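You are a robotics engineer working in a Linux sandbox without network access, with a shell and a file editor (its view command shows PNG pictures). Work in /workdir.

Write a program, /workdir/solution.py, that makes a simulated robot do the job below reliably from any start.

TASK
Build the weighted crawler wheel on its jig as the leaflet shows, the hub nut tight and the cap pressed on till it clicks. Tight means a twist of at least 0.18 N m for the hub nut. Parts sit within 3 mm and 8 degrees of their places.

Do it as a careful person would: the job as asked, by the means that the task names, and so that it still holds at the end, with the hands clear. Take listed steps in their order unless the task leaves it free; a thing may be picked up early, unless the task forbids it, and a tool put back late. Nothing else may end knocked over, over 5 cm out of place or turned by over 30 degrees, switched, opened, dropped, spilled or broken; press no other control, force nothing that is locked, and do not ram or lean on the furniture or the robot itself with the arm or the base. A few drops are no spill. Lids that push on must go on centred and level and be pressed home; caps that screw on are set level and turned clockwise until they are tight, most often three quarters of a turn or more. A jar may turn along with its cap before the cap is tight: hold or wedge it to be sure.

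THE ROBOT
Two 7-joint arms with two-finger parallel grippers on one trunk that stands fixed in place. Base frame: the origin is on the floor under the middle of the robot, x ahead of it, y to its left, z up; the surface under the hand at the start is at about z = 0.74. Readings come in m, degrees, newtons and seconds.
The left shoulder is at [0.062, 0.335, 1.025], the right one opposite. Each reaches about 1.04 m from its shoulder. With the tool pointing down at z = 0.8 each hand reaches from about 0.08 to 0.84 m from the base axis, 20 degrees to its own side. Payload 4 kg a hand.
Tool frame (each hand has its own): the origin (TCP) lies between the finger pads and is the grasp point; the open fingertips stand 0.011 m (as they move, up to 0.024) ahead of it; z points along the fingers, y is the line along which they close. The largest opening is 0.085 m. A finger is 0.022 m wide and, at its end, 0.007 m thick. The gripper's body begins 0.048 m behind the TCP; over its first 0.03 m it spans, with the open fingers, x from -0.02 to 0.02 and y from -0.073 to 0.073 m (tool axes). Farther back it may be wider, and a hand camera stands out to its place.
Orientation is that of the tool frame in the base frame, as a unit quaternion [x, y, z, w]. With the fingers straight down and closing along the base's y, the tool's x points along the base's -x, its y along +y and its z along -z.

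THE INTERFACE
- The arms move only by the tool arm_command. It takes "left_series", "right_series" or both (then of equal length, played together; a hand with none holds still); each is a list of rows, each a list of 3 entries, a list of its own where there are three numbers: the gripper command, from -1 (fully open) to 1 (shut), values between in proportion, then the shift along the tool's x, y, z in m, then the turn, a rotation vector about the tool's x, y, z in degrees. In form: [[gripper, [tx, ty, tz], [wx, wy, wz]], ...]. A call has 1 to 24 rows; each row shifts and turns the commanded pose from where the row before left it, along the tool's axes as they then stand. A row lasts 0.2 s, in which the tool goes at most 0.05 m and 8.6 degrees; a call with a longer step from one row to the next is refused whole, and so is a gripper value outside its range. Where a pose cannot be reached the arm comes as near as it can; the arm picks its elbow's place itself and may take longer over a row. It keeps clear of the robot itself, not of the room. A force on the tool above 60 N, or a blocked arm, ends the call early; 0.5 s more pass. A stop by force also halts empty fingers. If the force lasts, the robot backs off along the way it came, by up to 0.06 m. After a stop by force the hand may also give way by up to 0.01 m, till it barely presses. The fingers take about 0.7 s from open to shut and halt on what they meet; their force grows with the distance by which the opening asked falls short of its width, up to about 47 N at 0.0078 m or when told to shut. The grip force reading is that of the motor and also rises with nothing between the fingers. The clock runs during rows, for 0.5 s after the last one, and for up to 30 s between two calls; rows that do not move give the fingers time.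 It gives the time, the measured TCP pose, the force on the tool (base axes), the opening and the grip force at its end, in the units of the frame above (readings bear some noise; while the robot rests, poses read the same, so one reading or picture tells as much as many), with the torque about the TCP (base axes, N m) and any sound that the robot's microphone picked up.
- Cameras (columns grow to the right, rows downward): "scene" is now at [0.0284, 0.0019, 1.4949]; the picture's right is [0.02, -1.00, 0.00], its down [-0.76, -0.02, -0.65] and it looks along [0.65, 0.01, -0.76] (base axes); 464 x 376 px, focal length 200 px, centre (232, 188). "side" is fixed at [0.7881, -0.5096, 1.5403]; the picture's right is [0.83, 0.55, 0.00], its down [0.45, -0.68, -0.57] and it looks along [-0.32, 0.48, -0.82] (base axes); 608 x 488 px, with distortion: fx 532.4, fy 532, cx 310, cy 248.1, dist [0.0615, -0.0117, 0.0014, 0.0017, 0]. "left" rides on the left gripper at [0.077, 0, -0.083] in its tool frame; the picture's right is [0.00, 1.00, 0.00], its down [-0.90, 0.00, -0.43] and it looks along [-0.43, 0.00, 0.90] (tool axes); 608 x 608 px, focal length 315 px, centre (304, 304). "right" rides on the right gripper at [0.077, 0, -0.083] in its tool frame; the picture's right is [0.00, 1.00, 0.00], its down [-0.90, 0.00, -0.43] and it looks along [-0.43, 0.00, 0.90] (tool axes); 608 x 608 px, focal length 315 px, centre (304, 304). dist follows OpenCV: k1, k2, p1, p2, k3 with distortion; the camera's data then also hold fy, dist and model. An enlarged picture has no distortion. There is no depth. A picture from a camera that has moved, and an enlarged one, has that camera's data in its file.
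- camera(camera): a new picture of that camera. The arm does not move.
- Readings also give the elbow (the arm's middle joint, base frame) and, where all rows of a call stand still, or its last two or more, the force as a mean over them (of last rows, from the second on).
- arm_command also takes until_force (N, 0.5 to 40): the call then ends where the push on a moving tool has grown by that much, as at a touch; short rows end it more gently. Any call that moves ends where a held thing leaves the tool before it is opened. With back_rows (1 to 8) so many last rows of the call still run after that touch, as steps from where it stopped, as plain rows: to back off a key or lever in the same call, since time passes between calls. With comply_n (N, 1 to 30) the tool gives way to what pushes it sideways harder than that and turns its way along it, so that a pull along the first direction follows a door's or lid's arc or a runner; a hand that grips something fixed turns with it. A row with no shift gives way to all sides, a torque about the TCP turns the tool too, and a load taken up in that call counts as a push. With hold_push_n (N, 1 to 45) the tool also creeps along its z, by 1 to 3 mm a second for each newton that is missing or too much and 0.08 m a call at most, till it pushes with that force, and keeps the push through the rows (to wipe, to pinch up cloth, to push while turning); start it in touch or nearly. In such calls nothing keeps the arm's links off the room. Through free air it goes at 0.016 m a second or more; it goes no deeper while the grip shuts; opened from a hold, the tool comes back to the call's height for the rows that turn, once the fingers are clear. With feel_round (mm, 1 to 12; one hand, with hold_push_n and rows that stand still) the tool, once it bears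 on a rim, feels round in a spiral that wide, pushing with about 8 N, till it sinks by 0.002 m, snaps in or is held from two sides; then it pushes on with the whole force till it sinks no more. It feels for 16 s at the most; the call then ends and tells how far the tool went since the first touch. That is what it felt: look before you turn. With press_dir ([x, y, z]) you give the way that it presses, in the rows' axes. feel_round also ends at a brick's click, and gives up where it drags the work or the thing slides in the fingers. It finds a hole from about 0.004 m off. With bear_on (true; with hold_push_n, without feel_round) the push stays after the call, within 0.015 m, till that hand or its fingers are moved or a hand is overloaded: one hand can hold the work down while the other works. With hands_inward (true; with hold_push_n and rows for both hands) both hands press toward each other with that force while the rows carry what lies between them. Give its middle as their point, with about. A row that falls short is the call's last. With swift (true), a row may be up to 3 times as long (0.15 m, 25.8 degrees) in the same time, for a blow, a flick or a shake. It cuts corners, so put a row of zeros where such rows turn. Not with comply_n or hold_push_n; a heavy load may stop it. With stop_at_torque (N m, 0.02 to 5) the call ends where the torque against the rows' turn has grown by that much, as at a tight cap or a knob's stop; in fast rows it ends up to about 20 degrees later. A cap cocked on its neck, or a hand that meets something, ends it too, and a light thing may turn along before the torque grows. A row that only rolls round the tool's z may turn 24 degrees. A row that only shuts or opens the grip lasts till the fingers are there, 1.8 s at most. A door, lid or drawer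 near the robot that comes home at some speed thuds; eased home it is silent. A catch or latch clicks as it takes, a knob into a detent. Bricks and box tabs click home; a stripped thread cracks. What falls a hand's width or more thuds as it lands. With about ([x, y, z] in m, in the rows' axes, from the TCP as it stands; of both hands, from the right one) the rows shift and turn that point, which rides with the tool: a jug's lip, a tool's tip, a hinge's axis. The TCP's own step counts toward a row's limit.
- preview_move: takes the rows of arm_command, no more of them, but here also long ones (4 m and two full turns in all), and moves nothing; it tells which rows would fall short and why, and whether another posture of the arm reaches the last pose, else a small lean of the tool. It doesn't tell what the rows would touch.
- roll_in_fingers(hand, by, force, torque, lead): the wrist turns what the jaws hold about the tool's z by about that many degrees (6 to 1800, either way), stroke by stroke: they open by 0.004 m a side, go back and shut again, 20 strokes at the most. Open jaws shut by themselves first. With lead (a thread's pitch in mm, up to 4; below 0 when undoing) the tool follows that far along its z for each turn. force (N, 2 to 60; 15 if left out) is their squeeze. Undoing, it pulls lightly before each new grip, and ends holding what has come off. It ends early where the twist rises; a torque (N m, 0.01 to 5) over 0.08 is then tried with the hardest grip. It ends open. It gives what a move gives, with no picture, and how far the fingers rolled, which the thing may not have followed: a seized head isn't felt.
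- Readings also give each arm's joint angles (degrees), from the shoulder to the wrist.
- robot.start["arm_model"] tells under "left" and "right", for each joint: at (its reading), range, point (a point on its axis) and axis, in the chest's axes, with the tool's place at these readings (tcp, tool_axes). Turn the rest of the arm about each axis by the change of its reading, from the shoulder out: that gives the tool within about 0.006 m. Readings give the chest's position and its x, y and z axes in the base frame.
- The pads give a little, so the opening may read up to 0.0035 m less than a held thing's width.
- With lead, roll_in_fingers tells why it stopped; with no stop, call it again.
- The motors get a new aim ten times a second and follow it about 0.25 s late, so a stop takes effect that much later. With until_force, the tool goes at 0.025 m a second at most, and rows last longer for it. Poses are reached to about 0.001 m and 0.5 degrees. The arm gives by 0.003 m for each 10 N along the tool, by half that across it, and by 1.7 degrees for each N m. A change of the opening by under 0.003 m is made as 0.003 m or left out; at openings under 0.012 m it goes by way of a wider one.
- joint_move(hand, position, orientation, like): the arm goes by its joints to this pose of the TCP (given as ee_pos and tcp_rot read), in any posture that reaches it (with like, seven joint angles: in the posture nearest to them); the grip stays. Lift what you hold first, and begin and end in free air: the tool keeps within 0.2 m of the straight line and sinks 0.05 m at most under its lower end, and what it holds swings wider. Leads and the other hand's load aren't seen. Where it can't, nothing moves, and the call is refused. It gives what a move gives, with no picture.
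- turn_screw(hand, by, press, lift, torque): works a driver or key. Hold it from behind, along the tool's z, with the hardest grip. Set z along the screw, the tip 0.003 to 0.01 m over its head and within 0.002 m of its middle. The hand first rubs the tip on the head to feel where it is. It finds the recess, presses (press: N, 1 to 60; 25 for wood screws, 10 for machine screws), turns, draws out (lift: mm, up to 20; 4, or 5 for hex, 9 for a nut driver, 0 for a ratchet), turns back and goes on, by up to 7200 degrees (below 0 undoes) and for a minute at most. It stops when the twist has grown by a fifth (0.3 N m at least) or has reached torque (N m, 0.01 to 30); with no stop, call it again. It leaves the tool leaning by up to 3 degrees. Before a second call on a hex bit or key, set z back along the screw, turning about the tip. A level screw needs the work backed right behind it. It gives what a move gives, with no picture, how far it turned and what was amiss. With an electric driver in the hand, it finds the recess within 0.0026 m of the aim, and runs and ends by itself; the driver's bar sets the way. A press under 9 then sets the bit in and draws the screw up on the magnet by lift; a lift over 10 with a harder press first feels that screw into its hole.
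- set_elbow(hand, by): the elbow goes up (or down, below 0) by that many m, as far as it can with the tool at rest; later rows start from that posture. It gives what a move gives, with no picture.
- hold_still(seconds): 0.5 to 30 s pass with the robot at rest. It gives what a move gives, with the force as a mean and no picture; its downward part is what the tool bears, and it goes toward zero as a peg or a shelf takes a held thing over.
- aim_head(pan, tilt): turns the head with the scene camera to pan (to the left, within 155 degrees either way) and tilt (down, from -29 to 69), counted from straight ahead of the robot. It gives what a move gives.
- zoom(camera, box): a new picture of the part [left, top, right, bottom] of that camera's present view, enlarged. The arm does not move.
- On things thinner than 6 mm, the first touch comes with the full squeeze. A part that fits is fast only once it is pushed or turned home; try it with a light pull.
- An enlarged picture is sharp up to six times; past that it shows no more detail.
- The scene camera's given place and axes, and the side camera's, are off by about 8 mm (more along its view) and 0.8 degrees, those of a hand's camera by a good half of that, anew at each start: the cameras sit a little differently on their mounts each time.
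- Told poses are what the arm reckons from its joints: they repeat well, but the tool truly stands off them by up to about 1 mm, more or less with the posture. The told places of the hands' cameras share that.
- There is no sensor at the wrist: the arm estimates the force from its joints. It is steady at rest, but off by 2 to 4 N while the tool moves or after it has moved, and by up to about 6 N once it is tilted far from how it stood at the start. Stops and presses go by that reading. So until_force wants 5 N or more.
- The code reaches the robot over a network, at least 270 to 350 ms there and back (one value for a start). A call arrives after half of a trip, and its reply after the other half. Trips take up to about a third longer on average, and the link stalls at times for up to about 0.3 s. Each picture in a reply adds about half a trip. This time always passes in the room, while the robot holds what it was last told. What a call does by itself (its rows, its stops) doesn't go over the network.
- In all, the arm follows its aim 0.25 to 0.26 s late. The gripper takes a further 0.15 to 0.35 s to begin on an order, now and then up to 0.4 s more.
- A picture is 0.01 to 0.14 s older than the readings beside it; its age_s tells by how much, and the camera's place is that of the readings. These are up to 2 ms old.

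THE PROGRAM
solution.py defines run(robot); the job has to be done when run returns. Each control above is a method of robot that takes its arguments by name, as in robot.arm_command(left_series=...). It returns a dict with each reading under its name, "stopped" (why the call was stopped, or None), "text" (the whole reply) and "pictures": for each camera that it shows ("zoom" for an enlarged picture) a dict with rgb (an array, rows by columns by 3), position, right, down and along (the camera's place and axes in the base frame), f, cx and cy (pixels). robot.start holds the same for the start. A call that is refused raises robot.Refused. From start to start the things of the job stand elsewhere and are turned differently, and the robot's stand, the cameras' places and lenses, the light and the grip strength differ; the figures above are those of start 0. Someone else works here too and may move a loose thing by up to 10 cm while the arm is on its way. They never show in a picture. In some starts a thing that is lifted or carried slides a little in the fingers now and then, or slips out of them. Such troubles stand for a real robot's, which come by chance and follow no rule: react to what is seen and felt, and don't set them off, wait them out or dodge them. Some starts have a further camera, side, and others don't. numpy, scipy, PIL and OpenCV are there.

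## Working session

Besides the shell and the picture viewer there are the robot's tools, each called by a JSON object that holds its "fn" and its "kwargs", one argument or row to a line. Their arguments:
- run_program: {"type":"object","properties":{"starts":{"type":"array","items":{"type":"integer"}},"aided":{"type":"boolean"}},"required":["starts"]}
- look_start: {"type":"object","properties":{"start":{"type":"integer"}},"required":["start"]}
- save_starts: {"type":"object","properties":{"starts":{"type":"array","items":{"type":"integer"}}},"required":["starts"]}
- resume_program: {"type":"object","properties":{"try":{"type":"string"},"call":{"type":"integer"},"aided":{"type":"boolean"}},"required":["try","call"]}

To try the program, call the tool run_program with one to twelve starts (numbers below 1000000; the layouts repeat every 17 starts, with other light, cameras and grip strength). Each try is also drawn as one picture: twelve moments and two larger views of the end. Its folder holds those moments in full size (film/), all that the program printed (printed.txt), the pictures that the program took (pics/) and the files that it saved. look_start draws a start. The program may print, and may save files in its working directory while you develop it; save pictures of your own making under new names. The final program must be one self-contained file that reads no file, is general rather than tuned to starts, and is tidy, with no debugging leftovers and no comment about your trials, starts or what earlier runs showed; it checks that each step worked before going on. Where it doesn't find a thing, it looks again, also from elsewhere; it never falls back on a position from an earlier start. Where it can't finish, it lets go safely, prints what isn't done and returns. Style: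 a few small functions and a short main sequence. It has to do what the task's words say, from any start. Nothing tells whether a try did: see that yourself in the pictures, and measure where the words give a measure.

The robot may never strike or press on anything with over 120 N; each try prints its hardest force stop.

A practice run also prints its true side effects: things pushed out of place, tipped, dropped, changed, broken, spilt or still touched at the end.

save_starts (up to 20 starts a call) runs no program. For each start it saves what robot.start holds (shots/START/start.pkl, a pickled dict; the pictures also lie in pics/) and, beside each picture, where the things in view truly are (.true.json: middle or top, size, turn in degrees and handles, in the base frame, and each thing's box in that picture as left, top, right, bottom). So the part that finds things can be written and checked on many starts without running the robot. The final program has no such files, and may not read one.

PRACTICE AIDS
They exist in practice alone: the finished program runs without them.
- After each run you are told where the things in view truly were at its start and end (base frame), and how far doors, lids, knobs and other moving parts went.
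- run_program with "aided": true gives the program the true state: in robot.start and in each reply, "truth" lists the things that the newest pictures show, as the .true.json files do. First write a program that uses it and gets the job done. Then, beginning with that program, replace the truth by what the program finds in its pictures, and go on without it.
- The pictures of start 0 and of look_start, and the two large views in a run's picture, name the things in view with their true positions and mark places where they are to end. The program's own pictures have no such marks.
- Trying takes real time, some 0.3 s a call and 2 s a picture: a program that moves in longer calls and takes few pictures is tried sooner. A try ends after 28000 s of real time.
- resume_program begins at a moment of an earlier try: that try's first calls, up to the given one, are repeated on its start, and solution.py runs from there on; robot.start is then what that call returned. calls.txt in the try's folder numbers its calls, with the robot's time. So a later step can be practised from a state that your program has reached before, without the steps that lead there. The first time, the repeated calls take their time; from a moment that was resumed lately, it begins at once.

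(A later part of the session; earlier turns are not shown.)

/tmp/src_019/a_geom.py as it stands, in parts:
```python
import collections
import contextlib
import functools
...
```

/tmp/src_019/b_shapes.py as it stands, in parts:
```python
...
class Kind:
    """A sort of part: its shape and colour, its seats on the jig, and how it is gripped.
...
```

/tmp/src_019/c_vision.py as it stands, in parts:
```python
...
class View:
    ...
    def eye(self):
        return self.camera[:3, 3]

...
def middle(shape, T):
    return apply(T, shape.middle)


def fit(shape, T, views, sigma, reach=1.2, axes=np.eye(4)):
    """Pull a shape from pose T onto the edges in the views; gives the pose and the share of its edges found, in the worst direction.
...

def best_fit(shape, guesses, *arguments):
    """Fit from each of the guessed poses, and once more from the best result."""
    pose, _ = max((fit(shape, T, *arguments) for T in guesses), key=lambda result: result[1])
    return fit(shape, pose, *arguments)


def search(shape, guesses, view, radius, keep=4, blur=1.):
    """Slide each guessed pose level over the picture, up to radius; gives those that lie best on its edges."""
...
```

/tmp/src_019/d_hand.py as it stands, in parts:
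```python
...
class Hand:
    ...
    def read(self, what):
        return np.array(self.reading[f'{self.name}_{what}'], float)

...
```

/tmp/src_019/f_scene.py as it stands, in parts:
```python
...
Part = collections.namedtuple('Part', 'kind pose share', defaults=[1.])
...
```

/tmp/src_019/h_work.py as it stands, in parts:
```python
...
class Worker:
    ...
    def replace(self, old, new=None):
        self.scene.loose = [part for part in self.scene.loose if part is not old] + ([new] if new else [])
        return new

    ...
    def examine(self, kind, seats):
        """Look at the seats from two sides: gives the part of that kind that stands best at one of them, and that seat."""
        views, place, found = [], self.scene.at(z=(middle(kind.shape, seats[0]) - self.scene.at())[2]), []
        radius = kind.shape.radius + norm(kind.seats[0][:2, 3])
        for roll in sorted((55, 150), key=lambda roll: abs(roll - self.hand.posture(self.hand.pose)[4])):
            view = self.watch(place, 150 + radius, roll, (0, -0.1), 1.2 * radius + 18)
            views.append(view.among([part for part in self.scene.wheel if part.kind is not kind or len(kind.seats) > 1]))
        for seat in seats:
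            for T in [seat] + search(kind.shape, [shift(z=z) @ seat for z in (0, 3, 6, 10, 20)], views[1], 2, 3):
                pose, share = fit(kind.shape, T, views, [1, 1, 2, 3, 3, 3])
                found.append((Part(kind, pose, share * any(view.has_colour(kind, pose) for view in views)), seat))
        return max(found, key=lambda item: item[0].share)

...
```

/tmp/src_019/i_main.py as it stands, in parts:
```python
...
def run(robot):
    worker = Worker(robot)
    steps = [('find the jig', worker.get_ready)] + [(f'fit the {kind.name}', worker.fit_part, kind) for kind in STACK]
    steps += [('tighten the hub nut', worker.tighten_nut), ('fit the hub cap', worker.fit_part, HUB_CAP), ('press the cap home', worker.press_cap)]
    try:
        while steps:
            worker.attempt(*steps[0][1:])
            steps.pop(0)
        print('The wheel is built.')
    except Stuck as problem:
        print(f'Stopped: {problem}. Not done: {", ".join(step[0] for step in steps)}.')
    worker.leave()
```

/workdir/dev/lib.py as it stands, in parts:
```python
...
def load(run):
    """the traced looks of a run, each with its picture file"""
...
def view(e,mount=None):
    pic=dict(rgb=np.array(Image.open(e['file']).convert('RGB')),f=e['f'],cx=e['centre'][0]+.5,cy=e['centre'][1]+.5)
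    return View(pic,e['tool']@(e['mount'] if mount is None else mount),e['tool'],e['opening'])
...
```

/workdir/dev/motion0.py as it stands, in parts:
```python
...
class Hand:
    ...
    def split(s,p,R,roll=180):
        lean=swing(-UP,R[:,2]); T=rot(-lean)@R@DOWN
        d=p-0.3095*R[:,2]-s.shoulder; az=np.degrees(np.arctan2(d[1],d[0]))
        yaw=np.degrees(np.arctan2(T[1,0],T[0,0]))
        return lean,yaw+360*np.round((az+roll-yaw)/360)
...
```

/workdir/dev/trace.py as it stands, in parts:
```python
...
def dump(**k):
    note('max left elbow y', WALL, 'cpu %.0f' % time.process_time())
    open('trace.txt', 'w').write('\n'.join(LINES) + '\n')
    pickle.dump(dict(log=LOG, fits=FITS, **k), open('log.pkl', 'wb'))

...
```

View /tmp/m1.png

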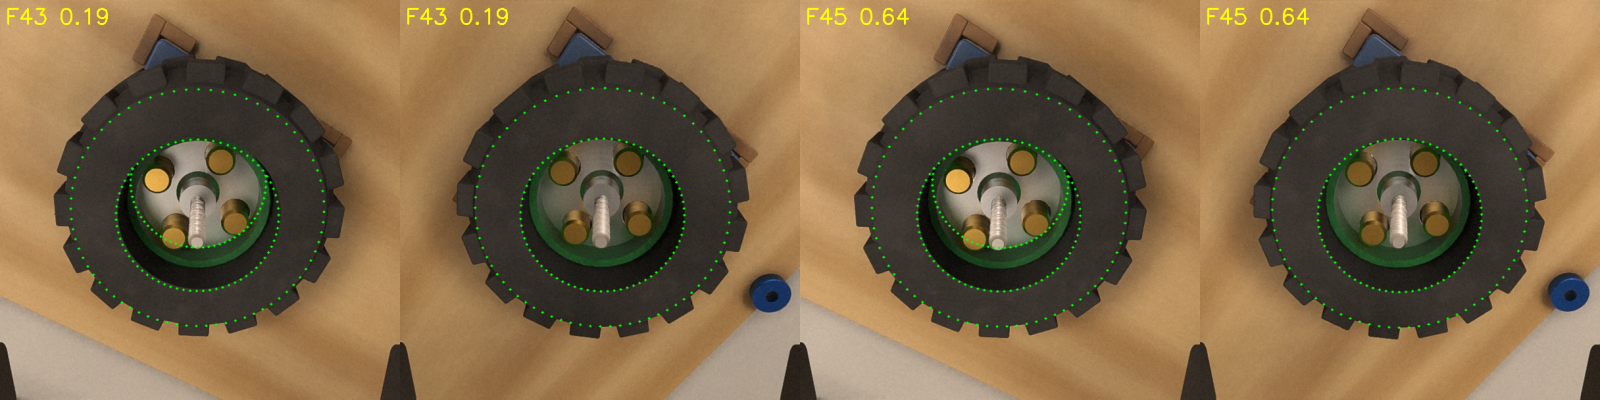

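View /tmp/m.png

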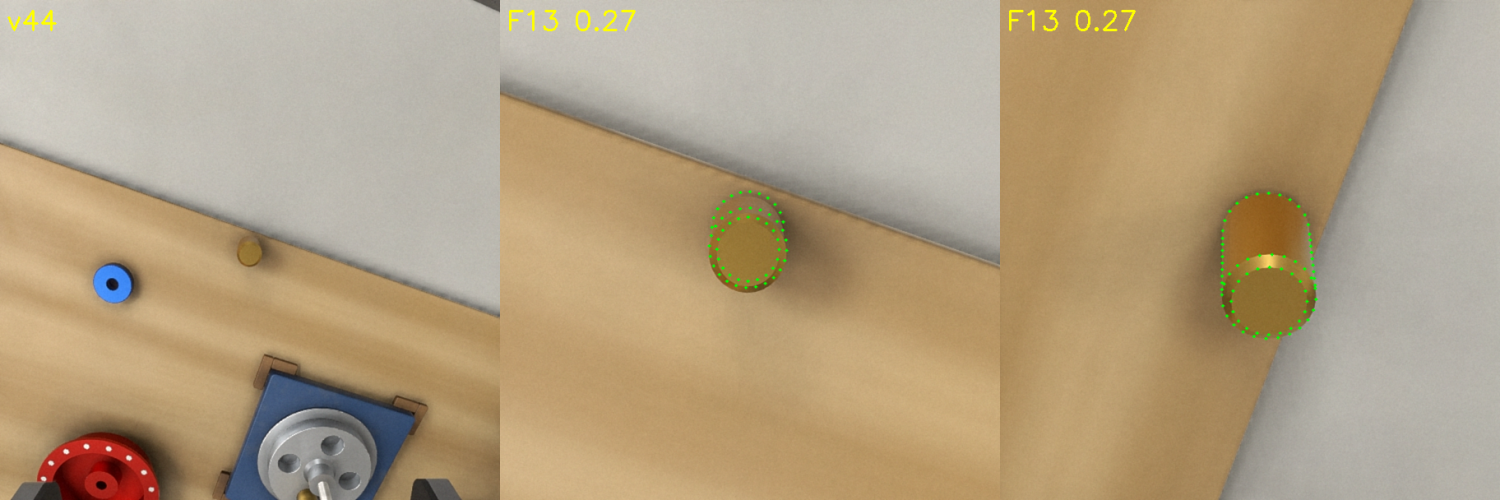

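```bash
cd /workdir; cat > /tmp/t11.py <<'E'
exec(open('/workdir/dev/lib.py').read())
from multiprocessing import Pool
def job(run):
    d=load(run); out=[]
    for n,f in enumerate(d['fits']):
        if f['who'] not in ('inspect','examine') or len(f['views'])!=2: continue
        sh=globals()[f['shape']]; vs=[view(d['log'][i]) for i in f['views']]
        for v in vs: v.blockers=[Part(Kind('',globals()[n],0,0,0,0,0),T) for n,T in f['blockers']]
        r=[fit(sh,f['pose'],vs,f['sigma'],reach) for reach in (1.2,2,3,4)]
        out.append((run,n,f['who'],f['shape'],f['share'],[s for _,s in r],[norm(middle(sh,p)-middle(sh,f['pose'])) for p,_ in r]))
    return out
A=sum(Pool(4).map(job,['018_start%d'%k for k in range(41,50)]+['019_start%d'%k for k in range(50,62)]),[])
pickle.dump(A,open('/tmp/A.pkl','wb'))
print(len(A))
for a in A:
    if a[4]<0.55 or max(a[5])>a[4]+0.12: print(a[0],a[1],a[2],a[3],'%.2f'%a[4],np.array(a[5]),np.array(a[6]))
E
time python3 /tmp/t11.py
```

```text
570
018_start43 69 examine CAP 0.04 [0.03 0.02 0.02 0.02] [0.65 2.24 2.77 3.09]
018_start43 73 examine CAP 0.01 [0.01 0.01 0.01 0.08] [0.43 0.56 1.08 1.68]
018_start43 77 examine CAP 0.02 [0.02 0.01 0.01 0.05] [0.26 0.53 1.01 1.51]
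018_start43 81 examine CAP 0.05 [0.06 0.06 0.02 0.02] [0.24 0.26 2.97 3.19]
018_start43 85 examine CAP 0.05 [0.05 0.05 0.01 0.01] [0.08 0.38 3.06 3.44]
018_start44 39 examine WEIGHT 0.08 [0.08 0.07 0.07 0.07] [0.23 0.35 0.56 0.9 ]
018_start44 57 examine TYRE 0.13 [0.13 0.12 0.12 0.13] [0.09 0.7  1.04 1.4 ]
018_start45 34 examine RING 0.19 [0.19 0.17 0.18 0.16] [0.23 0.22 0.16 0.16]
018_start46 21 examine WEIGHT 0.09 [0.06 0.08 0.09 0.11] [0.03 0.07 0.31 1.49]
018_start47 28 examine WEIGHT 0.07 [0.06 0.07 0.05 0.1 ] [0.25 0.47 0.63 0.49]
018_start48 39 examine TYRE 0.14 [0.14 0.13 0.14 0.14] [0.15 0.43 1.07 1.3 ]
018_start48 43 examine TYRE 0.16 [0.13 0.16 0.15 0.14] [0.32 0.43 0.42 0.7 ]
018_start48 47 examine TYRE 0.15 [0.15 0.15 0.13 0.17] [0.04 0.15 0.41 0.87]
019_start51 51 examine TYRE 0.45 [0.47 0.78 0.8  0.8 ] [0.02 0.18 0.25 0.27]
019_start53 13 inspect WEIGHT 0.27 [0.26 0.87 0.87 0.86] [0.01 0.36 0.35 0.37]
019_start53 15 examine WEIGHT 0.09 [0.18 0.18 0.19 0.16] [0.96 0.98 1.09 1.25]
019_start55 40 examine TYRE 0.14 [0.17 0.16 0.16 0.14] [0.4  0.64 0.74 0.88]
019_start56 30 examine WEIGHT 0.52 [0.52 0.53 0.54 0.53] [0.03 0.06 0.1  0.03]
019_start59 43 examine TYRE 0.19 [0.3  0.74 0.74 0.74] [0.28 0.36 0.32 0.29]
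019_start60 16 examine WEIGHT 0.10 [0.11 0.06 0.07 0.06] [0.48 1.33 1.15 2.25]
019_start61 29 examine WEIGHT 0.12 [0.06 0.07 0.1  0.13] [0.62 0.36 0.65 1.47]
019_start61 49 examine TYRE 0.68 [0.8  0.81 0.81 0.81] [0.14 0.18 0.19 0.2 ]
real	2m12.784s
user	4m16.691s
sys	0m3.381s
```

```bash
cd /workdir; python3 - <<'E'
def sub(f,a,b):
    s=open(f).read(); assert s.count(a)==1,(f,a,s.count(a)); open(f,'w').write(s.replace(a,b))
sub('src/c_vision.py','''def best_fit(shape, guesses, *arguments):
    """Fit from each of the guessed poses, and once more from the best result."""
    pose, _ = max((fit(shape, T, *arguments) for T in guesses), key=lambda result: result[1])
    return fit(shape, pose, *arguments)
''','''def best_fit(shape, guesses, views, sigma, reach=1.2, axes=np.eye(4)):
    """Fit from each of the guessed poses, and once more from the best result; also with more reach, if views may disagree."""
    pose, _ = max((fit(shape, T, views, sigma, reach, axes) for T in guesses), key=lambda result: result[1])
    return max((fit(shape, pose, views, sigma, k * reach, axes) for k in {1, len(views)}), key=lambda result: result[1])
''')
sub('src/h_work.py',"pose, share = fit(kind.shape, T, views, [1, 1, 2, 3, 3, 3])","pose, share = best_fit(kind.shape, [T], views, [1, 1, 2, 3, 3, 3])")
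sub('src/a_geom.py',"import collections\n",'''"""Builds the weighted crawler wheel on its jig, in the leaflet's order.

Each hand calibrates its camera on the jig's peg. The parts are found by fitting their outlines to the hand cameras'
pictures, taken with a grasp that also has room at the seat, lowered till they touch, and checked by sight. The hub nut
is then rolled down to a torque and the cap is pressed till it clicks. A step that goes wrong is tried again.
"""
import collections
''')
E
cat src/*.py > solution.py; python3 -m py_compile solution.py; python3 - <<'E'
import ast,re,collections
src=open('/workdir/solution.py').read(); t=ast.parse(src)
used=collections.Counter()
for n in ast.walk(t):
    if isinstance(n,ast.Name) and isinstance(n.ctx,ast.Load): used[n.id]+=1
    if isinstance(n,ast.Attribute) and isinstance(n.ctx,ast.Load): used[n.attr]+=1
defs=set()
for n in ast.walk(t):
    if isinstance(n,(ast.FunctionDef,ast.ClassDef)): defs.add(n.name)
    if isinstance(n,ast.Name) and isinstance(n.ctx,ast.Store): defs.add(n.id)
    if isinstance(n,ast.Attribute) and isinstance(n.ctx,ast.Store): defs.add(n.attr)
    if isinstance(n,(ast.Import,ast.ImportFrom)): defs|={a.asname or a.name for a in n.names}
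print('unused',sorted(d for d in defs if not used[d]))
for f in ast.walk(t):
    if isinstance(f,ast.FunctionDef):
        loads={n.id for n in ast.walk(f) if isinstance(n,ast.Name) and isinstance(n.ctx,ast.Load)}
        st={n.id for n in ast.walk(f) if isinstance(n,ast.Name) and isinstance(n.ctx,ast.Store)}|{a.arg for a in f.args.args}
        if st-loads-{'_','self'}: print(f.name,st-loads)
print('lines',src.count('\n'),'longest',max(map(len,src.split('\n'))),'longest function',max((f.end_lineno-f.lineno,f.name) for f in ast.walk(t) if isinstance(f,ast.FunctionDef)))
print([l.strip() for l in src.split('\n') if re.search(r'open\(|truth|pickle|print\(|debug|trial|TODO|sleep',l)])
print([l for l in src.split('\n') if '#' in l])
E
cp -r src /tmp/src_020; md5sum solution.py
```

```text
unused ['_', '__init__', 'run']
spot_jig {'_', 'g'}
edges {'eye'}
lines 1305 longest 152 longest function (29, 'scan')
["print(f'Trying again: {trouble}.')", "print('The wheel is built.')", 'print(f\'Stopped: {problem}. Not done: {", ".join(step[0] for step in steps)}.\')']
['# ---------------------------------------------------------------- poses (4 x 4 matrices; mm and degrees)', '# ---------------------------------------------------------------- shapes', '# ---------------------------------------------------------------- pictures', '# ---------------------------------------------------------------- the hands', "# ---------------------------------------------------------------- the jig, and the cameras' true places", '# ---------------------------------------------------------------- what stands on the table', '# ---------------------------------------------------------------- choosing a grasp', '# ---------------------------------------------------------------- finding, carrying and fitting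 parts', '# ---------------------------------------------------------------- the job']
021cbde172f17e133ef3282bae6ee6c8  solution.py
```

```bash
cd /workdir; sed -i 's/    except Stuck as problem:/    except Exception as problem:/' src/i_main.py; cat src/*.py > solution.py; python3 -m py_compile solution.py; tail -18 solution.py; rm -rf /tmp/src_020; cp -r src /tmp/src_020; md5sum solution.py
```

```text
# ---------------------------------------------------------------- the job

STACK = [INNER_RIM] + [BRASS_WEIGHT] * 4 + [LOCK_RING, CRAWLER_TYRE, OUTER_RIM, HUB_WASHER, HUB_NUT]


def run(robot):
    worker = Worker(robot)
    steps = [('find the jig', worker.get_ready)] + [(f'fit the {kind.name}', worker.fit_part, kind) for kind in STACK]
    steps += [('tighten the hub nut', worker.tighten_nut), ('fit the hub cap', worker.fit_part, HUB_CAP), ('press the cap home', worker.press_cap)]
    try:
        while steps:
            worker.attempt(*steps[0][1:])
            steps.pop(0)
        print('The wheel is built.')
    except Exception as problem:
        print(f'Stopped: {problem}. Not done: {", ".join(step[0] for step in steps)}.')
    worker.leave()
71296be44ec533e931054ff8168d840f  solution.py
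```

{"fn": "run_program", "kwargs": {
  "starts": [62,63,64,65,66,67,68,69,70,71,72,73]
}}

```text
start 62: the program ran to its end; ended at 1238 s after 521 calls; force stops 0; side effects: none; picture: runs/020_start62/film.png
truly, at the start (base frame, m): inner rim middle [0.546, 0.085, 0.779], turned 2.0 degrees; brass weight middle [0.634, 0.028, 0.757], turned -35.0 degrees; brass weight middle [0.692, -0.027, 0.757], turned 148.0 degrees; brass weight middle [0.492, -0.19, 0.751], turned 135.0 degrees; brass weight middle [0.512, -0.104, 0.757], turned -67.0 degrees; green lock ring middle [0.54, 0.181, 0.753], turned -113.0 degrees; crawler tyre middle [0.701, 0.115, 0.768], turned -92.0 degrees; outer rim middle [0.67, -0.165, 0.757], turned -90.0 degrees; hub washer middle [0.616, -0.272, 0.749], turned 84.0 degrees; hub nut middle [0.586, -0.22, 0.751], turned 13.0 degrees; hub cap middle [0.697, -0.273, 0.752], turned 0.0 degrees; folded club t-shirt middle [0.551, -0.428, 0.771], turned -89.0 degrees; caddy middle [0.532, 0.317, 0.757], turned -90.0 degrees; folded club t-shirt middle [0.549, -0.436, 0.75], turned -91.0 degrees; transponder middle [0.665, 0.26, 0.748], turned -102.0 degrees; stopwatch middle [0.671, 0.337, 0.748], turned -82.0 degrees
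truly, at the end (base frame, m): inner rim middle [0.615, -0.045, 0.789], turned 177.0 degrees; brass weight middle [0.614, -0.064, 0.771], turned -38.0 degrees; brass weight middle [0.596, -0.044, 0.771], turned 144.0 degrees; brass weight middle [0.617, -0.026, 0.771], turned 26.0 degrees; brass weight middle [0.634, -0.046, 0.771], turned -85.0 degrees; green lock ring middle [0.615, -0.045, 0.777], turned 169.0 degrees; crawler tyre middle [0.616, -0.045, 0.781], turned -92.0 degrees; outer rim middle [0.615, -0.045, 0.795], turned 103.0 degrees; hub washer middle [0.616, -0.045, 0.802], turned 69.0 degrees; hub nut middle [0.615, -0.045, 0.811], turned -127.0 degrees; hub cap middle [0.615, -0.045, 0.824], turned -14.0 degrees; caddy middle [0.532, 0.317, 0.757], turned -90.0 degrees; folded club t-shirt middle [0.551, -0.428, 0.771], turned -89.0 degrees; folded club t-shirt middle [0.549, -0.436, 0.75], turned -91.0 degrees
Trying again: what looked like the inner rim is not.
The wheel is built.

start 63: the program ran to its end; ended at 1069 s after 443 calls; force stops 0; side effects: none; picture: runs/020_start63/film.png
truly, at the start (base frame, m): inner rim middle [0.428, 0.112, 0.777], turned 61.0 degrees; brass weight middle [0.675, 0.135, 0.757], turned -81.0 degrees; brass weight middle [0.694, 0.034, 0.751], turned 43.0 degrees; brass weight middle [0.647, 0.125, 0.757], turned 88.0 degrees; brass weight middle [0.552, -0.014, 0.757], turned 180.0 degrees; green lock ring middle [0.431, 0.327, 0.75], turned 12.0 degrees; crawler tyre middle [0.568, 0.289, 0.768], turned 36.0 degrees; outer rim middle [0.637, -0.043, 0.757], turned 3.0 degrees; hub washer middle [0.613, 0.178, 0.749], turned -143.0 degrees; hub nut middle [0.663, 0.076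, 0.751], turned -100.0 degrees; hub cap middle [0.539, 0.038, 0.752], turned 113.0 degrees; transponder middle [0.615, 0.41, 0.748], turned -102.0 degrees; caddy middle [0.482, 0.467, 0.757], turned -90.0 degrees; stopwatch middle [0.621, 0.487, 0.748], turned -82.0 degrees; thermometer middle [0.699, 0.41, 0.749], turned -84.0 degrees; tachometer middle [0.71, 0.485, 0.749], turned -95.0 degrees
truly, at the end (base frame, m): inner rim middle [0.566, 0.104, 0.789], turned 89.0 degrees; brass weight middle [0.566, 0.085, 0.771], turned -22.0 degrees; brass weight middle [0.547, 0.104, 0.771], turned 106.0 degrees; brass weight middle [0.566, 0.123, 0.771], turned -16.0 degrees; brass weight middle [0.585, 0.103, 0.771], turned -50.0 degrees; green lock ring middle [0.565, 0.103, 0.777], turned -95.0 degrees; crawler tyre middle [0.566, 0.104, 0.781], turned 120.0 degrees; outer rim middle [0.565, 0.104, 0.795], turned -54.0 degrees; hub washer middle [0.566, 0.103, 0.802], turned 170.0 degrees; hub nut middle [0.566, 0.104, 0.811], turned 3.0 degrees; hub cap middle [0.566, 0.104, 0.824], turned 64.0 degrees; folded club t-shirt middle [0.501, -0.278, 0.771], turned -89.0 degrees; folded club t-shirt middle [0.499, -0.286, 0.75], turned -91.0 degrees; caddy middle [0.482, 0.467, 0.757], turned -90.0 degrees; wheel jig middle [0.566, 0.104, 0.755], turned -91.0 degrees; wheel kit board middle [0.565, 0.105, 0.745], turned -90.0 degrees
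The wheel is built.

start 64: the program ran to its end; ended at 1744 s after 921 calls; force stops 0; side effects: none; picture: runs/020_start64/film.png
truly, at the start (base frame, m): inner rim middle [0.493, 0.225, 0.778], turned 86.0 degrees; brass weight middle [0.506, 0.001, 0.757], turned 172.0 degrees; brass weight middle [0.506, 0.08, 0.757], turned 121.0 degrees; brass weight middle [0.516, 0.155, 0.757], turned -179.0 degrees; brass weight middle [0.691, 0.164, 0.757], turned 60.0 degrees; green lock ring middle [0.488, 0.383, 0.751], turned -49.0 degrees; crawler tyre middle [0.665, 0.31, 0.768], turned -90.0 degrees; outer rim middle [0.723, -0.03, 0.757], turned 2.0 degrees; hub washer middle [0.573, 0.025, 0.749], turned 92.0 degrees; hub nut middle [0.749, 0.132, 0.745], turned -151.0 degrees; hub cap middle [0.696, 0.215, 0.752], turned -17.0 degrees; folded club t-shirt middle [0.551, -0.228, 0.771], turned -89.0 degrees; folded club t-shirt middle [0.549, -0.236, 0.75], turned -91.0 degrees; caddy middle [0.532, 0.517, 0.757], turned -90.0 degrees; transponder middle [0.665, 0.46, 0.748], turned -102.0 degrees; stopwatch middle [0.671, 0.537, 0.748], turned -82.0 degrees
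truly, at the end (base frame, m): inner rim middle [0.617, 0.156, 0.789], turned 0.0 degrees; brass weight middle [0.617, 0.176, 0.771], turned 168.0 degrees; brass weight middle [0.636, 0.157, 0.771], turned -150.0 degrees; brass weight middle [0.598, 0.157, 0.771], turned -75.0 degrees; brass weight middle [0.617, 0.138, 0.771], turned -45.0 degrees; green lock ring middle [0.618, 0.158, 0.777], turned -138.0 degrees; crawler tyre middle [0.617, 0.157, 0.781], turned 12.0 degrees; outer rim middle [0.617, 0.157, 0.795], turned 2.0 degrees; hub washer middle [0.546, -0.042, 0.749], turned 102.0 degrees; hub nut middle [0.749, 0.132, 0.745], turned -151.0 degrees; hub cap middle [0.697, 0.216, 0.752], turned -17.0 degrees; folded club t-shirt middle [0.551, -0.228, 0.771], turned -89.0 degrees; folded club t-shirt middle [0.549, -0.236, 0.75], turned -91.0 degrees; caddy middle [0.532, 0.517, 0.757], turned -90.0 degrees; wheel jig middle [0.617, 0.156, 0.755], turned -90.0 degrees; bit case lid middle [0.479, -0.61, 0.764], turned to 180.0 degrees (shut 0.0, open 180.0)
truly, parts that move: bit case lid turns from 0 (shut) to 180 (open) degrees: 180 at the start, 180 to 180 on the way, 180 at the end
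Trying again: the hub washer does not go into its seat.
Trying again: the fingers missed the hub washer.
Trying again: the fingers missed the hub washer.
Trying again: the hub washer does not go into its seat.
Trying again: the hub washer does not go into its seat.
Trying again: the hub washer does not go into its seat.
Trying again: the hub washer does not go into its seat.
Trying again: the hub washer does not go into its seat.
Trying again: the hub washer does not go into its seat.
Trying again: the hub washer does not go into its seat.
Stopped: it did not work in several tries. Not done: fit the hub washer, fit the hub nut, tighten the hub nut, fit the hub cap, press the cap home.

start 65: the program ran to its end; ended at 1378 s after 536 calls; force stops 0; side effects: none; picture: runs/020_start65/film.png
truly, at the start (base frame, m): inner rim middle [0.483, 0.257, 0.777], turned 45.0 degrees; brass weight middle [0.525, 0.123, 0.757], turned -78.0 degrees; brass weight middle [0.694, -0.082, 0.757], turned 34.0 degrees; brass weight middle [0.707, -0.031, 0.757], turned -174.0 degrees; brass weight middle [0.659, 0.235, 0.757], turned -165.0 degrees; green lock ring middle [0.555, 0.382, 0.753], turned 22.0 degrees; crawler tyre middle [0.665, 0.31, 0.768], turned -90.0 degrees; outer rim middle [0.703, 0.049, 0.757], turned -10.0 degrees; hub washer middle [0.498, 0.168, 0.747], turned 90.0 degrees; hub nut middle [0.493, 0.0, 0.747], turned 174.0 degrees; hub cap middle [0.693, 0.164, 0.752], turned -57.0 degrees; caddy middle [0.532, 0.517, 0.757], turned -90.0 degrees; bit case lid middle [0.479, -0.61, 0.764], turned to 180.0 degrees (shut 0.0, open 180.0); small nut socket middle [0.58, -0.622, 0.778], turned 10.0 degrees; medium nut socket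 middle [0.57, -0.635, 0.778], turned -10.0 degrees; hex bit middle [0.551, -0.653, 0.773], turned 45.0 degrees
truly, at the end (base frame, m): inner rim middle [0.615, 0.155, 0.789], turned 87.0 degrees; brass weight middle [0.635, 0.153, 0.771], turned 69.0 degrees; brass weight middle [0.614, 0.136, 0.771], turned -149.0 degrees; brass weight middle [0.616, 0.173, 0.771], turned 138.0 degrees; brass weight middle [0.596, 0.156, 0.771], turned -78.0 degrees; green lock ring middle [0.615, 0.154, 0.777], turned -42.0 degrees; crawler tyre middle [0.615, 0.155, 0.781], turned -7.0 degrees; outer rim middle [0.615, 0.154, 0.795], turned -119.0 degrees; hub washer middle [0.615, 0.154, 0.802], turned -38.0 degrees; hub nut middle [0.615, 0.155, 0.811], turned -53.0 degrees; hub cap middle [0.615, 0.155, 0.824], turned 152.0 degrees; folded club t-shirt middle [0.551, -0.228, 0.771], turned -89.0 degrees; folded club t-shirt middle [0.549, -0.236, 0.75], turned -91.0 degrees; caddy middle [0.532, 0.517, 0.757], turned -90.0 degrees; wheel jig middle [0.615, 0.155, 0.755], turned -91.0 degrees; bit case lid middle [0.479, -0.61, 0.764], turned to 180.0 degrees (shut 0.0, open 180.0)
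truly, parts that move: bit case lid turns from 0 (shut) to 180 (open) degrees: 180 at the start, 180 to 180 on the way, 180 at the end
Trying again: stopped in row 9 (left hand): the held thing left the tool; the commanded pose is now the measured one.
Trying again: the inner rim is not where it was.
The wheel is built.

start 66: the program ran to its end; ended at 1236 s after 516 calls; force stops 0; side effects: none; picture: runs/020_start66/film.png
truly, at the start (base frame, m): inner rim middle [0.517, 0.064, 0.779], turned -8.0 degrees; brass weight middle [0.556, -0.211, 0.757], turned 88.0 degrees; brass weight middle [0.657, -0.153, 0.757], turned -25.0 degrees; brass weight middle [0.565, -0.275, 0.757], turned -46.0 degrees; brass weight middle [0.713, -0.187, 0.757], turned 66.0 degrees; green lock ring middle [0.491, 0.163, 0.751], turned -107.0 degrees; crawler tyre middle [0.687, 0.112, 0.768], turned 119.0 degrees; outer rim middle [0.712, -0.066, 0.757], turned 95.0 degrees; hub washer middle [0.606, -0.271, 0.749], turned -86.0 degrees; hub nut middle [0.535, -0.044, 0.751], turned 166.0 degrees; hub cap middle [0.623, -0.119, 0.752], turned -97.0 degrees; folded club t-shirt middle [0.551, -0.428, 0.771], turned -89.0 degrees; folded club t-shirt middle [0.549, -0.436, 0.75], turned -91.0 degrees; caddy middle [0.532, 0.317, 0.757], turned -90.0 degrees; wheel jig middle [0.615, -0.045, 0.755], turned -90.0 degrees; wheel kit board middle [0.615, -0.045, 0.745], turned -90.0 degrees
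truly, at the end (base frame, m): inner rim middle [0.615, -0.045, 0.789], turned 178.0 degrees; brass weight middle [0.616, -0.026, 0.771], turned -35.0 degrees; brass weight middle [0.634, -0.046, 0.771], turned -44.0 degrees; brass weight middle [0.597, -0.044, 0.771], turned 42.0 degrees; brass weight middle [0.615, -0.064, 0.771], turned -62.0 degrees; green lock ring middle [0.616, -0.046, 0.777], turned 129.0 degrees; crawler tyre middle [0.616, -0.045, 0.781], turned -64.0 degrees; outer rim middle [0.616, -0.045, 0.795], turned -30.0 degrees; hub washer middle [0.616, -0.045, 0.802], turned -119.0 degrees; hub nut middle [0.615, -0.045, 0.811], turned 87.0 degrees; hub cap middle [0.615, -0.045, 0.824], turned -129.0 degrees; caddy middle [0.532, 0.317, 0.757], turned -90.0 degrees; folded club t-shirt middle [0.551, -0.428, 0.771], turned -89.0 degrees; folded club t-shirt middle [0.549, -0.436, 0.75], turned -91.0 degrees
Trying again: the fingers missed the brass weight.
The wheel is built.

start 67: the program ran to its end; ended at 1091 s after 452 calls; force stops 0; side effects: none; picture: runs/020_start67/film.png
truly, at the start (base frame, m): inner rim middle [0.526, 0.228, 0.779], turned -76.0 degrees; brass weight middle [0.523, -0.12, 0.757], turned 126.0 degrees; brass weight middle [0.749, 0.148, 0.751], turned 32.0 degrees; brass weight middle [0.698, 0.072, 0.757], turned 60.0 degrees; brass weight middle [0.527, 0.09, 0.757], turned 158.0 degrees; green lock ring middle [0.555, 0.315, 0.753], turned -90.0 degrees; crawler tyre middle [0.679, 0.299, 0.768], turned -87.0 degrees; outer rim middle [0.679, -0.069, 0.757], turned -148.0 degrees; hub washer middle [0.717, 0.015, 0.749], turned 41.0 degrees; hub nut middle [0.536, 0.132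, 0.751], turned 139.0 degrees; hub cap middle [0.592, -0.05, 0.752], turned -52.0 degrees; caddy middle [0.532, 0.467, 0.757], turned -90.0 degrees; folded club t-shirt middle [0.551, -0.278, 0.771], turned -89.0 degrees; transponder middle [0.665, 0.41, 0.748], turned -102.0 degrees; folded club t-shirt middle [0.549, -0.286, 0.75], turned -91.0 degrees; stopwatch middle [0.671, 0.487, 0.748], turned -82.0 degrees
truly, at the end (base frame, m): inner rim middle [0.615, 0.105, 0.789], turned 89.0 degrees; brass weight middle [0.597, 0.105, 0.771], turned 168.0 degrees; brass weight middle [0.615, 0.086, 0.771], turned 90.0 degrees; brass weight middle [0.616, 0.124, 0.771], turned -31.0 degrees; brass weight middle [0.634, 0.104, 0.771], turned -82.0 degrees; green lock ring middle [0.615, 0.104, 0.777], turned -166.0 degrees; crawler tyre middle [0.616, 0.105, 0.781], turned 16.0 degrees; outer rim middle [0.616, 0.105, 0.795], turned 159.0 degrees; hub washer middle [0.616, 0.104, 0.802], turned -131.0 degrees; hub nut middle [0.615, 0.105, 0.811], turned -90.0 degrees; hub cap middle [0.615, 0.105, 0.824], turned -112.0 degrees; folded club t-shirt middle [0.551, -0.278, 0.771], turned -89.0 degrees; folded club t-shirt middle [0.549, -0.286, 0.75], turned -91.0 degrees; caddy middle [0.532, 0.467, 0.757], turned -90.0 degrees
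The wheel is built.

start 68: the program ran to its end; ended at 1363 s after 540 calls; force stops 0; side effects: none; picture: runs/020_start68/film.png
truly, at the start (base frame, m): inner rim middle [0.485, -0.041, 0.778], turned 40.0 degrees; brass weight middle [0.57, -0.19, 0.757], turned 12.0 degrees; brass weight middle [0.743, 0.02, 0.746], turned 90.0 degrees; brass weight middle [0.656, -0.291, 0.757], turned 112.0 degrees; brass weight middle [0.699, -0.253, 0.757], turned -102.0 degrees; green lock ring middle [0.521, 0.146, 0.753], turned -52.0 degrees; crawler tyre middle [0.665, 0.11, 0.768], turned -90.0 degrees; outer rim middle [0.51, -0.151, 0.757], turned -180.0 degrees; hub washer middle [0.507, -0.284, 0.749], turned -23.0 degrees; hub nut middle [0.657, -0.171, 0.751], turned 147.0 degrees; hub cap middle [0.581, -0.122, 0.752], turned -97.0 degrees; wheel jig middle [0.615, -0.045, 0.755], turned -90.0 degrees; folded club t-shirt middle [0.551, -0.428, 0.771], turned -89.0 degrees; wheel kit board middle [0.615, -0.045, 0.745], turned -90.0 degrees; transponder middle [0.665, 0.26, 0.748], turned -102.0 degrees; caddy middle [0.532, 0.317, 0.757], turned -90.0 degrees
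truly, at the end (base frame, m): inner rim middle [0.616, -0.046, 0.789], turned 0.0 degrees; brass weight middle [0.597, -0.046, 0.771], turned 41.0 degrees; brass weight middle [0.616, -0.065, 0.771], turned -106.0 degrees; brass weight middle [0.617, -0.027, 0.771], turned 99.0 degrees; brass weight middle [0.635, -0.046, 0.771], turned 137.0 degrees; green lock ring middle [0.616, -0.046, 0.777], turned -98.0 degrees; crawler tyre middle [0.617, -0.046, 0.781], turned 4.0 degrees; outer rim middle [0.616, -0.046, 0.795], turned 42.0 degrees; hub washer middle [0.616, -0.046, 0.802], turned -36.0 degrees; hub nut middle [0.616, -0.046, 0.811], turned -5.0 degrees; hub cap middle [0.616, -0.046, 0.824], turned -141.0 degrees; caddy middle [0.532, 0.317, 0.757], turned -90.0 degrees; folded club t-shirt middle [0.551, -0.428, 0.771], turned -89.0 degrees; folded club t-shirt middle [0.549, -0.436, 0.75], turned -91.0 degrees
The wheel is built.

start 69: the program ran to its end; ended at 1202 s after 481 calls; force stops 0; side effects: none; picture: runs/020_start69/film.png
truly, at the start (base frame, m): inner rim middle [0.454, 0.156, 0.779], turned 77.0 degrees; brass weight middle [0.441, 0.023, 0.751], turned -23.0 degrees; brass weight middle [0.605, -0.141, 0.757], turned 68.0 degrees; brass weight middle [0.696, 0.137, 0.751], turned -118.0 degrees; brass weight middle [0.667, -0.125, 0.757], turned 66.0 degrees; green lock ring middle [0.477, 0.334, 0.753], turned -114.0 degrees; crawler tyre middle [0.615, 0.26, 0.768], turned -90.0 degrees; outer rim middle [0.461, -0.095, 0.757], turned 99.0 degrees; hub washer middle [0.683, -0.009, 0.747], turned 118.0 degrees; hub nut middle [0.643, 0.097, 0.751], turned -24.0 degrees; hub cap middle [0.648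, -0.093, 0.752], turned -161.0 degrees; folded club t-shirt middle [0.501, -0.278, 0.771], turned -89.0 degrees; wheel jig middle [0.565, 0.105, 0.755], turned -90.0 degrees; folded club t-shirt middle [0.499, -0.286, 0.75], turned -91.0 degrees; wheel kit board middle [0.565, 0.105, 0.745], turned -90.0 degrees; transponder middle [0.615, 0.41, 0.748], turned -102.0 degrees
truly, at the end (base frame, m): inner rim middle [0.565, 0.105, 0.789], turned -1.0 degrees; brass weight middle [0.585, 0.105, 0.771], turned -23.0 degrees; brass weight middle [0.565, 0.086, 0.771], turned 52.0 degrees; brass weight middle [0.547, 0.105, 0.771], turned 31.0 degrees; brass weight middle [0.566, 0.124, 0.771], turned -4.0 degrees; green lock ring middle [0.566, 0.105, 0.777], turned 156.0 degrees; crawler tyre middle [0.566, 0.105, 0.781], turned 149.0 degrees; outer rim middle [0.565, 0.105, 0.795], turned 54.0 degrees; hub washer middle [0.566, 0.105, 0.802], turned 133.0 degrees; hub nut middle [0.565, 0.105, 0.811], turned 106.0 degrees; hub cap middle [0.565, 0.105, 0.824], turned 46.0 degrees; folded club t-shirt middle [0.501, -0.278, 0.771], turned -89.0 degrees; folded club t-shirt middle [0.499, -0.286, 0.75], turned -91.0 degrees; caddy middle [0.482, 0.467, 0.757], turned -90.0 degrees; wheel jig middle [0.565, 0.105, 0.755], turned -91.0 degrees; wheel kit board middle [0.565, 0.105, 0.745], turned -90.0 degrees
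Trying again: the fingers missed the brass weight.
The wheel is built.

start 70: the program ran to its end; ended at 1109 s after 444 calls; force stops 0; side effects: none; picture: runs/020_start70/film.png
truly, at the start (base frame, m): inner rim middle [0.567, 0.141, 0.779], turned -92.0 degrees; brass weight middle [0.798, 0.17, 0.751], turned 46.0 degrees; brass weight middle [0.593, -0.142, 0.757], turned 155.0 degrees; brass weight middle [0.561, 0.027, 0.757], turned 4.0 degrees; brass weight middle [0.532, 0.08, 0.751], turned 73.0 degrees; green lock ring middle [0.606, 0.246, 0.753], turned 146.0 degrees; crawler tyre middle [0.715, 0.26, 0.768], turned -90.0 degrees; outer rim middle [0.72, -0.015, 0.757], turned -90.0 degrees; hub washer middle [0.6, -0.035, 0.749], turned -132.0 degrees; hub nut middle [0.763, 0.116, 0.751], turned 14.0 degrees; hub cap middle [0.732, -0.12, 0.752], turned -154.0 degrees; caddy middle [0.582, 0.467, 0.757], turned -90.0 degrees; transponder middle [0.715, 0.41, 0.748], turned -102.0 degrees; wheel jig middle [0.665, 0.105, 0.755], turned -90.0 degrees; wheel kit board middle [0.665, 0.105, 0.745], turned -90.0 degrees; stopwatch middle [0.721, 0.487, 0.748], turned -82.0 degrees
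truly, at the end (base frame, m): inner rim middle [0.666, 0.104, 0.789], turned 179.0 degrees; brass weight middle [0.666, 0.086, 0.771], turned -45.0 degrees; brass weight middle [0.647, 0.105, 0.771], turned -116.0 degrees; brass weight middle [0.666, 0.124, 0.771], turned -27.0 degrees; brass weight middle [0.685, 0.104, 0.771], turned 72.0 degrees; green lock ring middle [0.666, 0.104, 0.777], turned 114.0 degrees; crawler tyre middle [0.666, 0.105, 0.781], turned -5.0 degrees; outer rim middle [0.665, 0.105, 0.795], turned 152.0 degrees; hub washer middle [0.666, 0.105, 0.802], turned -165.0 degrees; hub nut middle [0.666, 0.104, 0.811], turned 167.0 degrees; hub cap middle [0.666, 0.104, 0.824], turned -15.0 degrees; folded club t-shirt middle [0.601, -0.278, 0.771], turned -89.0 degrees; folded club t-shirt middle [0.599, -0.286, 0.75], turned -91.0 degrees; caddy middle [0.582, 0.467, 0.757], turned -90.0 degrees
The wheel is built.

start 71: the program ran to its end; ended at 1291 s after 535 calls; force stops 0; side effects: none; picture: runs/020_start71/film.png
truly, at the start (base frame, m): inner rim middle [0.563, 0.22, 0.779], turned -90.0 degrees; brass weight middle [0.612, -0.107, 0.757], turned -7.0 degrees; brass weight middle [0.49, 0.076, 0.751], turned -56.0 degrees; brass weight middle [0.693, 0.111, 0.757], turned 120.0 degrees; brass weight middle [0.57, -0.121, 0.757], turned 149.0 degrees; green lock ring middle [0.491, 0.332, 0.751], turned 12.0 degrees; crawler tyre middle [0.665, 0.26, 0.768], turned -90.0 degrees; outer rim middle [0.636, -0.014, 0.757], turned 116.0 degrees; hub washer middle [0.731, -0.074, 0.748], turned 76.0 degrees; hub nut middle [0.521, -0.034, 0.751], turned -159.0 degrees; hub cap middle [0.718, 0.053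, 0.752], turned -23.0 degrees; folded club t-shirt middle [0.551, -0.278, 0.771], turned -89.0 degrees; folded club t-shirt middle [0.549, -0.286, 0.75], turned -91.0 degrees; caddy middle [0.532, 0.467, 0.757], turned -90.0 degrees; transponder middle [0.665, 0.41, 0.748], turned -102.0 degrees; stopwatch middle [0.671, 0.487, 0.748], turned -82.0 degrees
truly, at the end (base frame, m): inner rim middle [0.616, 0.105, 0.789], turned 178.0 degrees; brass weight middle [0.615, 0.086, 0.771], turned -74.0 degrees; brass weight middle [0.635, 0.104, 0.771], turned -57.0 degrees; brass weight middle [0.617, 0.123, 0.771], turned 57.0 degrees; brass weight middle [0.597, 0.105, 0.771], turned -108.0 degrees; green lock ring middle [0.615, 0.104, 0.777], turned -81.0 degrees; crawler tyre middle [0.615, 0.104, 0.781], turned 73.0 degrees; outer rim middle [0.615, 0.104, 0.795], turned -7.0 degrees; hub washer middle [0.616, 0.104, 0.802], turned 107.0 degrees; hub nut middle [0.616, 0.105, 0.811], turned 66.0 degrees; hub cap middle [0.616, 0.105, 0.824], turned -142.0 degrees; folded club t-shirt middle [0.551, -0.278, 0.771], turned -89.0 degrees; folded club t-shirt middle [0.549, -0.286, 0.75], turned -91.0 degrees; caddy middle [0.532, 0.467, 0.757], turned -90.0 degrees
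Trying again: the fingers missed the brass weight.
Trying again: the right hand fell short.
Trying again: the right hand fell short.
Trying again: the right hand fell short.
The wheel is built.

start 72: the program ran to its end; ended at 1176 s after 493 calls; force stops 0; side effects: none; picture: runs/020_start72/film.png
truly, at the start (base frame, m): inner rim middle [0.517, -0.013, 0.779], turned 80.0 degrees; brass weight middle [0.485, -0.131, 0.751], turned -164.0 degrees; brass weight middle [0.603, -0.114, 0.757], turned 143.0 degrees; brass weight middle [0.712, -0.118, 0.757], turned -69.0 degrees; brass weight middle [0.695, 0.045, 0.757], turned -163.0 degrees; green lock ring middle [0.531, 0.332, 0.753], turned -73.0 degrees; crawler tyre middle [0.665, 0.26, 0.768], turned -90.0 degrees; outer rim middle [0.711, -0.017, 0.757], turned 89.0 degrees; hub washer middle [0.496, 0.058, 0.747], turned -31.0 degrees; hub nut middle [0.734, 0.091, 0.749], turned 136.0 degrees; hub cap middle [0.532, 0.111, 0.752], turned 95.0 degrees; caddy middle [0.532, 0.467, 0.757], turned -90.0 degrees; transponder middle [0.665, 0.41, 0.748], turned -102.0 degrees; stopwatch middle [0.671, 0.487, 0.748], turned -82.0 degrees; thermometer middle [0.749, 0.41, 0.749], turned -84.0 degrees; wheel jig middle [0.615, 0.105, 0.755], turned -90.0 degrees
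truly, at the end (base frame, m): inner rim middle [0.616, 0.105, 0.789], turned -91.0 degrees; brass weight middle [0.616, 0.086, 0.771], turned -165.0 degrees; brass weight middle [0.616, 0.124, 0.771], turned 98.0 degrees; brass weight middle [0.597, 0.105, 0.771], turned 35.0 degrees; brass weight middle [0.635, 0.105, 0.771], turned -105.0 degrees; green lock ring middle [0.616, 0.104, 0.777], turned -135.0 degrees; crawler tyre middle [0.616, 0.105, 0.781], turned 76.0 degrees; outer rim middle [0.616, 0.105, 0.795], turned -14.0 degrees; hub washer middle [0.616, 0.105, 0.802], turned -167.0 degrees; hub nut middle [0.616, 0.105, 0.811], turned 75.0 degrees; hub cap middle [0.616, 0.105, 0.824], turned -75.0 degrees; folded club t-shirt middle [0.551, -0.278, 0.771], turned -89.0 degrees; folded club t-shirt middle [0.549, -0.286, 0.75], turned -91.0 degrees; caddy middle [0.532, 0.467, 0.757], turned -90.0 degrees
The wheel is built.

start 73: the program ran to its end; ended at 1093 s after 452 calls; force stops 0; side effects: none; picture: runs/020_start73/film.png
truly, at the start (base frame, m): inner rim middle [0.482, 0.233, 0.777], turned -126.0 degrees; brass weight middle [0.739, 0.07, 0.751], turned -135.0 degrees; brass weight middle [0.616, 0.226, 0.757], turned 140.0 degrees; brass weight middle [0.632, -0.046, 0.757], turned -134.0 degrees; brass weight middle [0.685, -0.034, 0.757], turned -12.0 degrees; green lock ring middle [0.507, 0.121, 0.753], turned -179.0 degrees; crawler tyre middle [0.685, 0.337, 0.768], turned -33.0 degrees; outer rim middle [0.655, 0.043, 0.757], turned -173.0 degrees; hub washer middle [0.5, -0.078, 0.748], turned -118.0 degrees; hub nut middle [0.692, 0.128, 0.751], turned -6.0 degrees; hub cap middle [0.54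, 0.04, 0.752], turned -20.0 degrees; folded club t-shirt middle [0.551, -0.228, 0.771], turned -89.0 degrees; folded club t-shirt middle [0.549, -0.236, 0.75], turned -91.0 degrees; wheel jig middle [0.615, 0.155, 0.755], turned -90.0 degrees; orange club t-shirt middle [0.832, -0.221, 0.779], its own corners (two of the hem, then the upper outer ends) [[0.827, -0.302, 0.746], [0.809, -0.226, 0.745], [0.93, -0.205, 0.745], [0.759, -0.282, 0.747]], the middle of its top edge [0.885, -0.13, 0.745], 17% lying open; wheel kit board middle [0.615, 0.155, 0.745], turned -90.0 degrees
truly, at the end (base frame, m): inner rim middle [0.616, 0.154, 0.789], turned -92.0 degrees; brass weight middle [0.597, 0.155, 0.771], turned -95.0 degrees; brass weight middle [0.617, 0.173, 0.771], turned 136.0 degrees; brass weight middle [0.634, 0.154, 0.771], turned 13.0 degrees; brass weight middle [0.615, 0.136, 0.771], turned 31.0 degrees; green lock ring middle [0.616, 0.154, 0.777], turned 61.0 degrees; crawler tyre middle [0.615, 0.154, 0.781], turned -36.0 degrees; outer rim middle [0.615, 0.154, 0.795], turned 144.0 degrees; hub washer middle [0.616, 0.154, 0.802], turned 104.0 degrees; hub nut middle [0.616, 0.154, 0.811], turned 142.0 degrees; hub cap middle [0.616, 0.154, 0.824], turned -20.0 degrees; folded club t-shirt middle [0.551, -0.228, 0.771], turned -89.0 degrees; folded club t-shirt middle [0.549, -0.236, 0.75], turned -91.0 degrees; caddy middle [0.532, 0.517, 0.757], turned -90.0 degrees; wheel jig middle [0.615, 0.154, 0.755], turned -91.0 degrees; bit case lid middle [0.479, -0.61, 0.764], turned to 180.0 degrees (shut 0.0, open 180.0)
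truly, parts that move: bit case lid turns from 0 (shut) to 180 (open) degrees: 180 at the start, 180 to 180 on the way, 180 at the end
The wheel is built.
```

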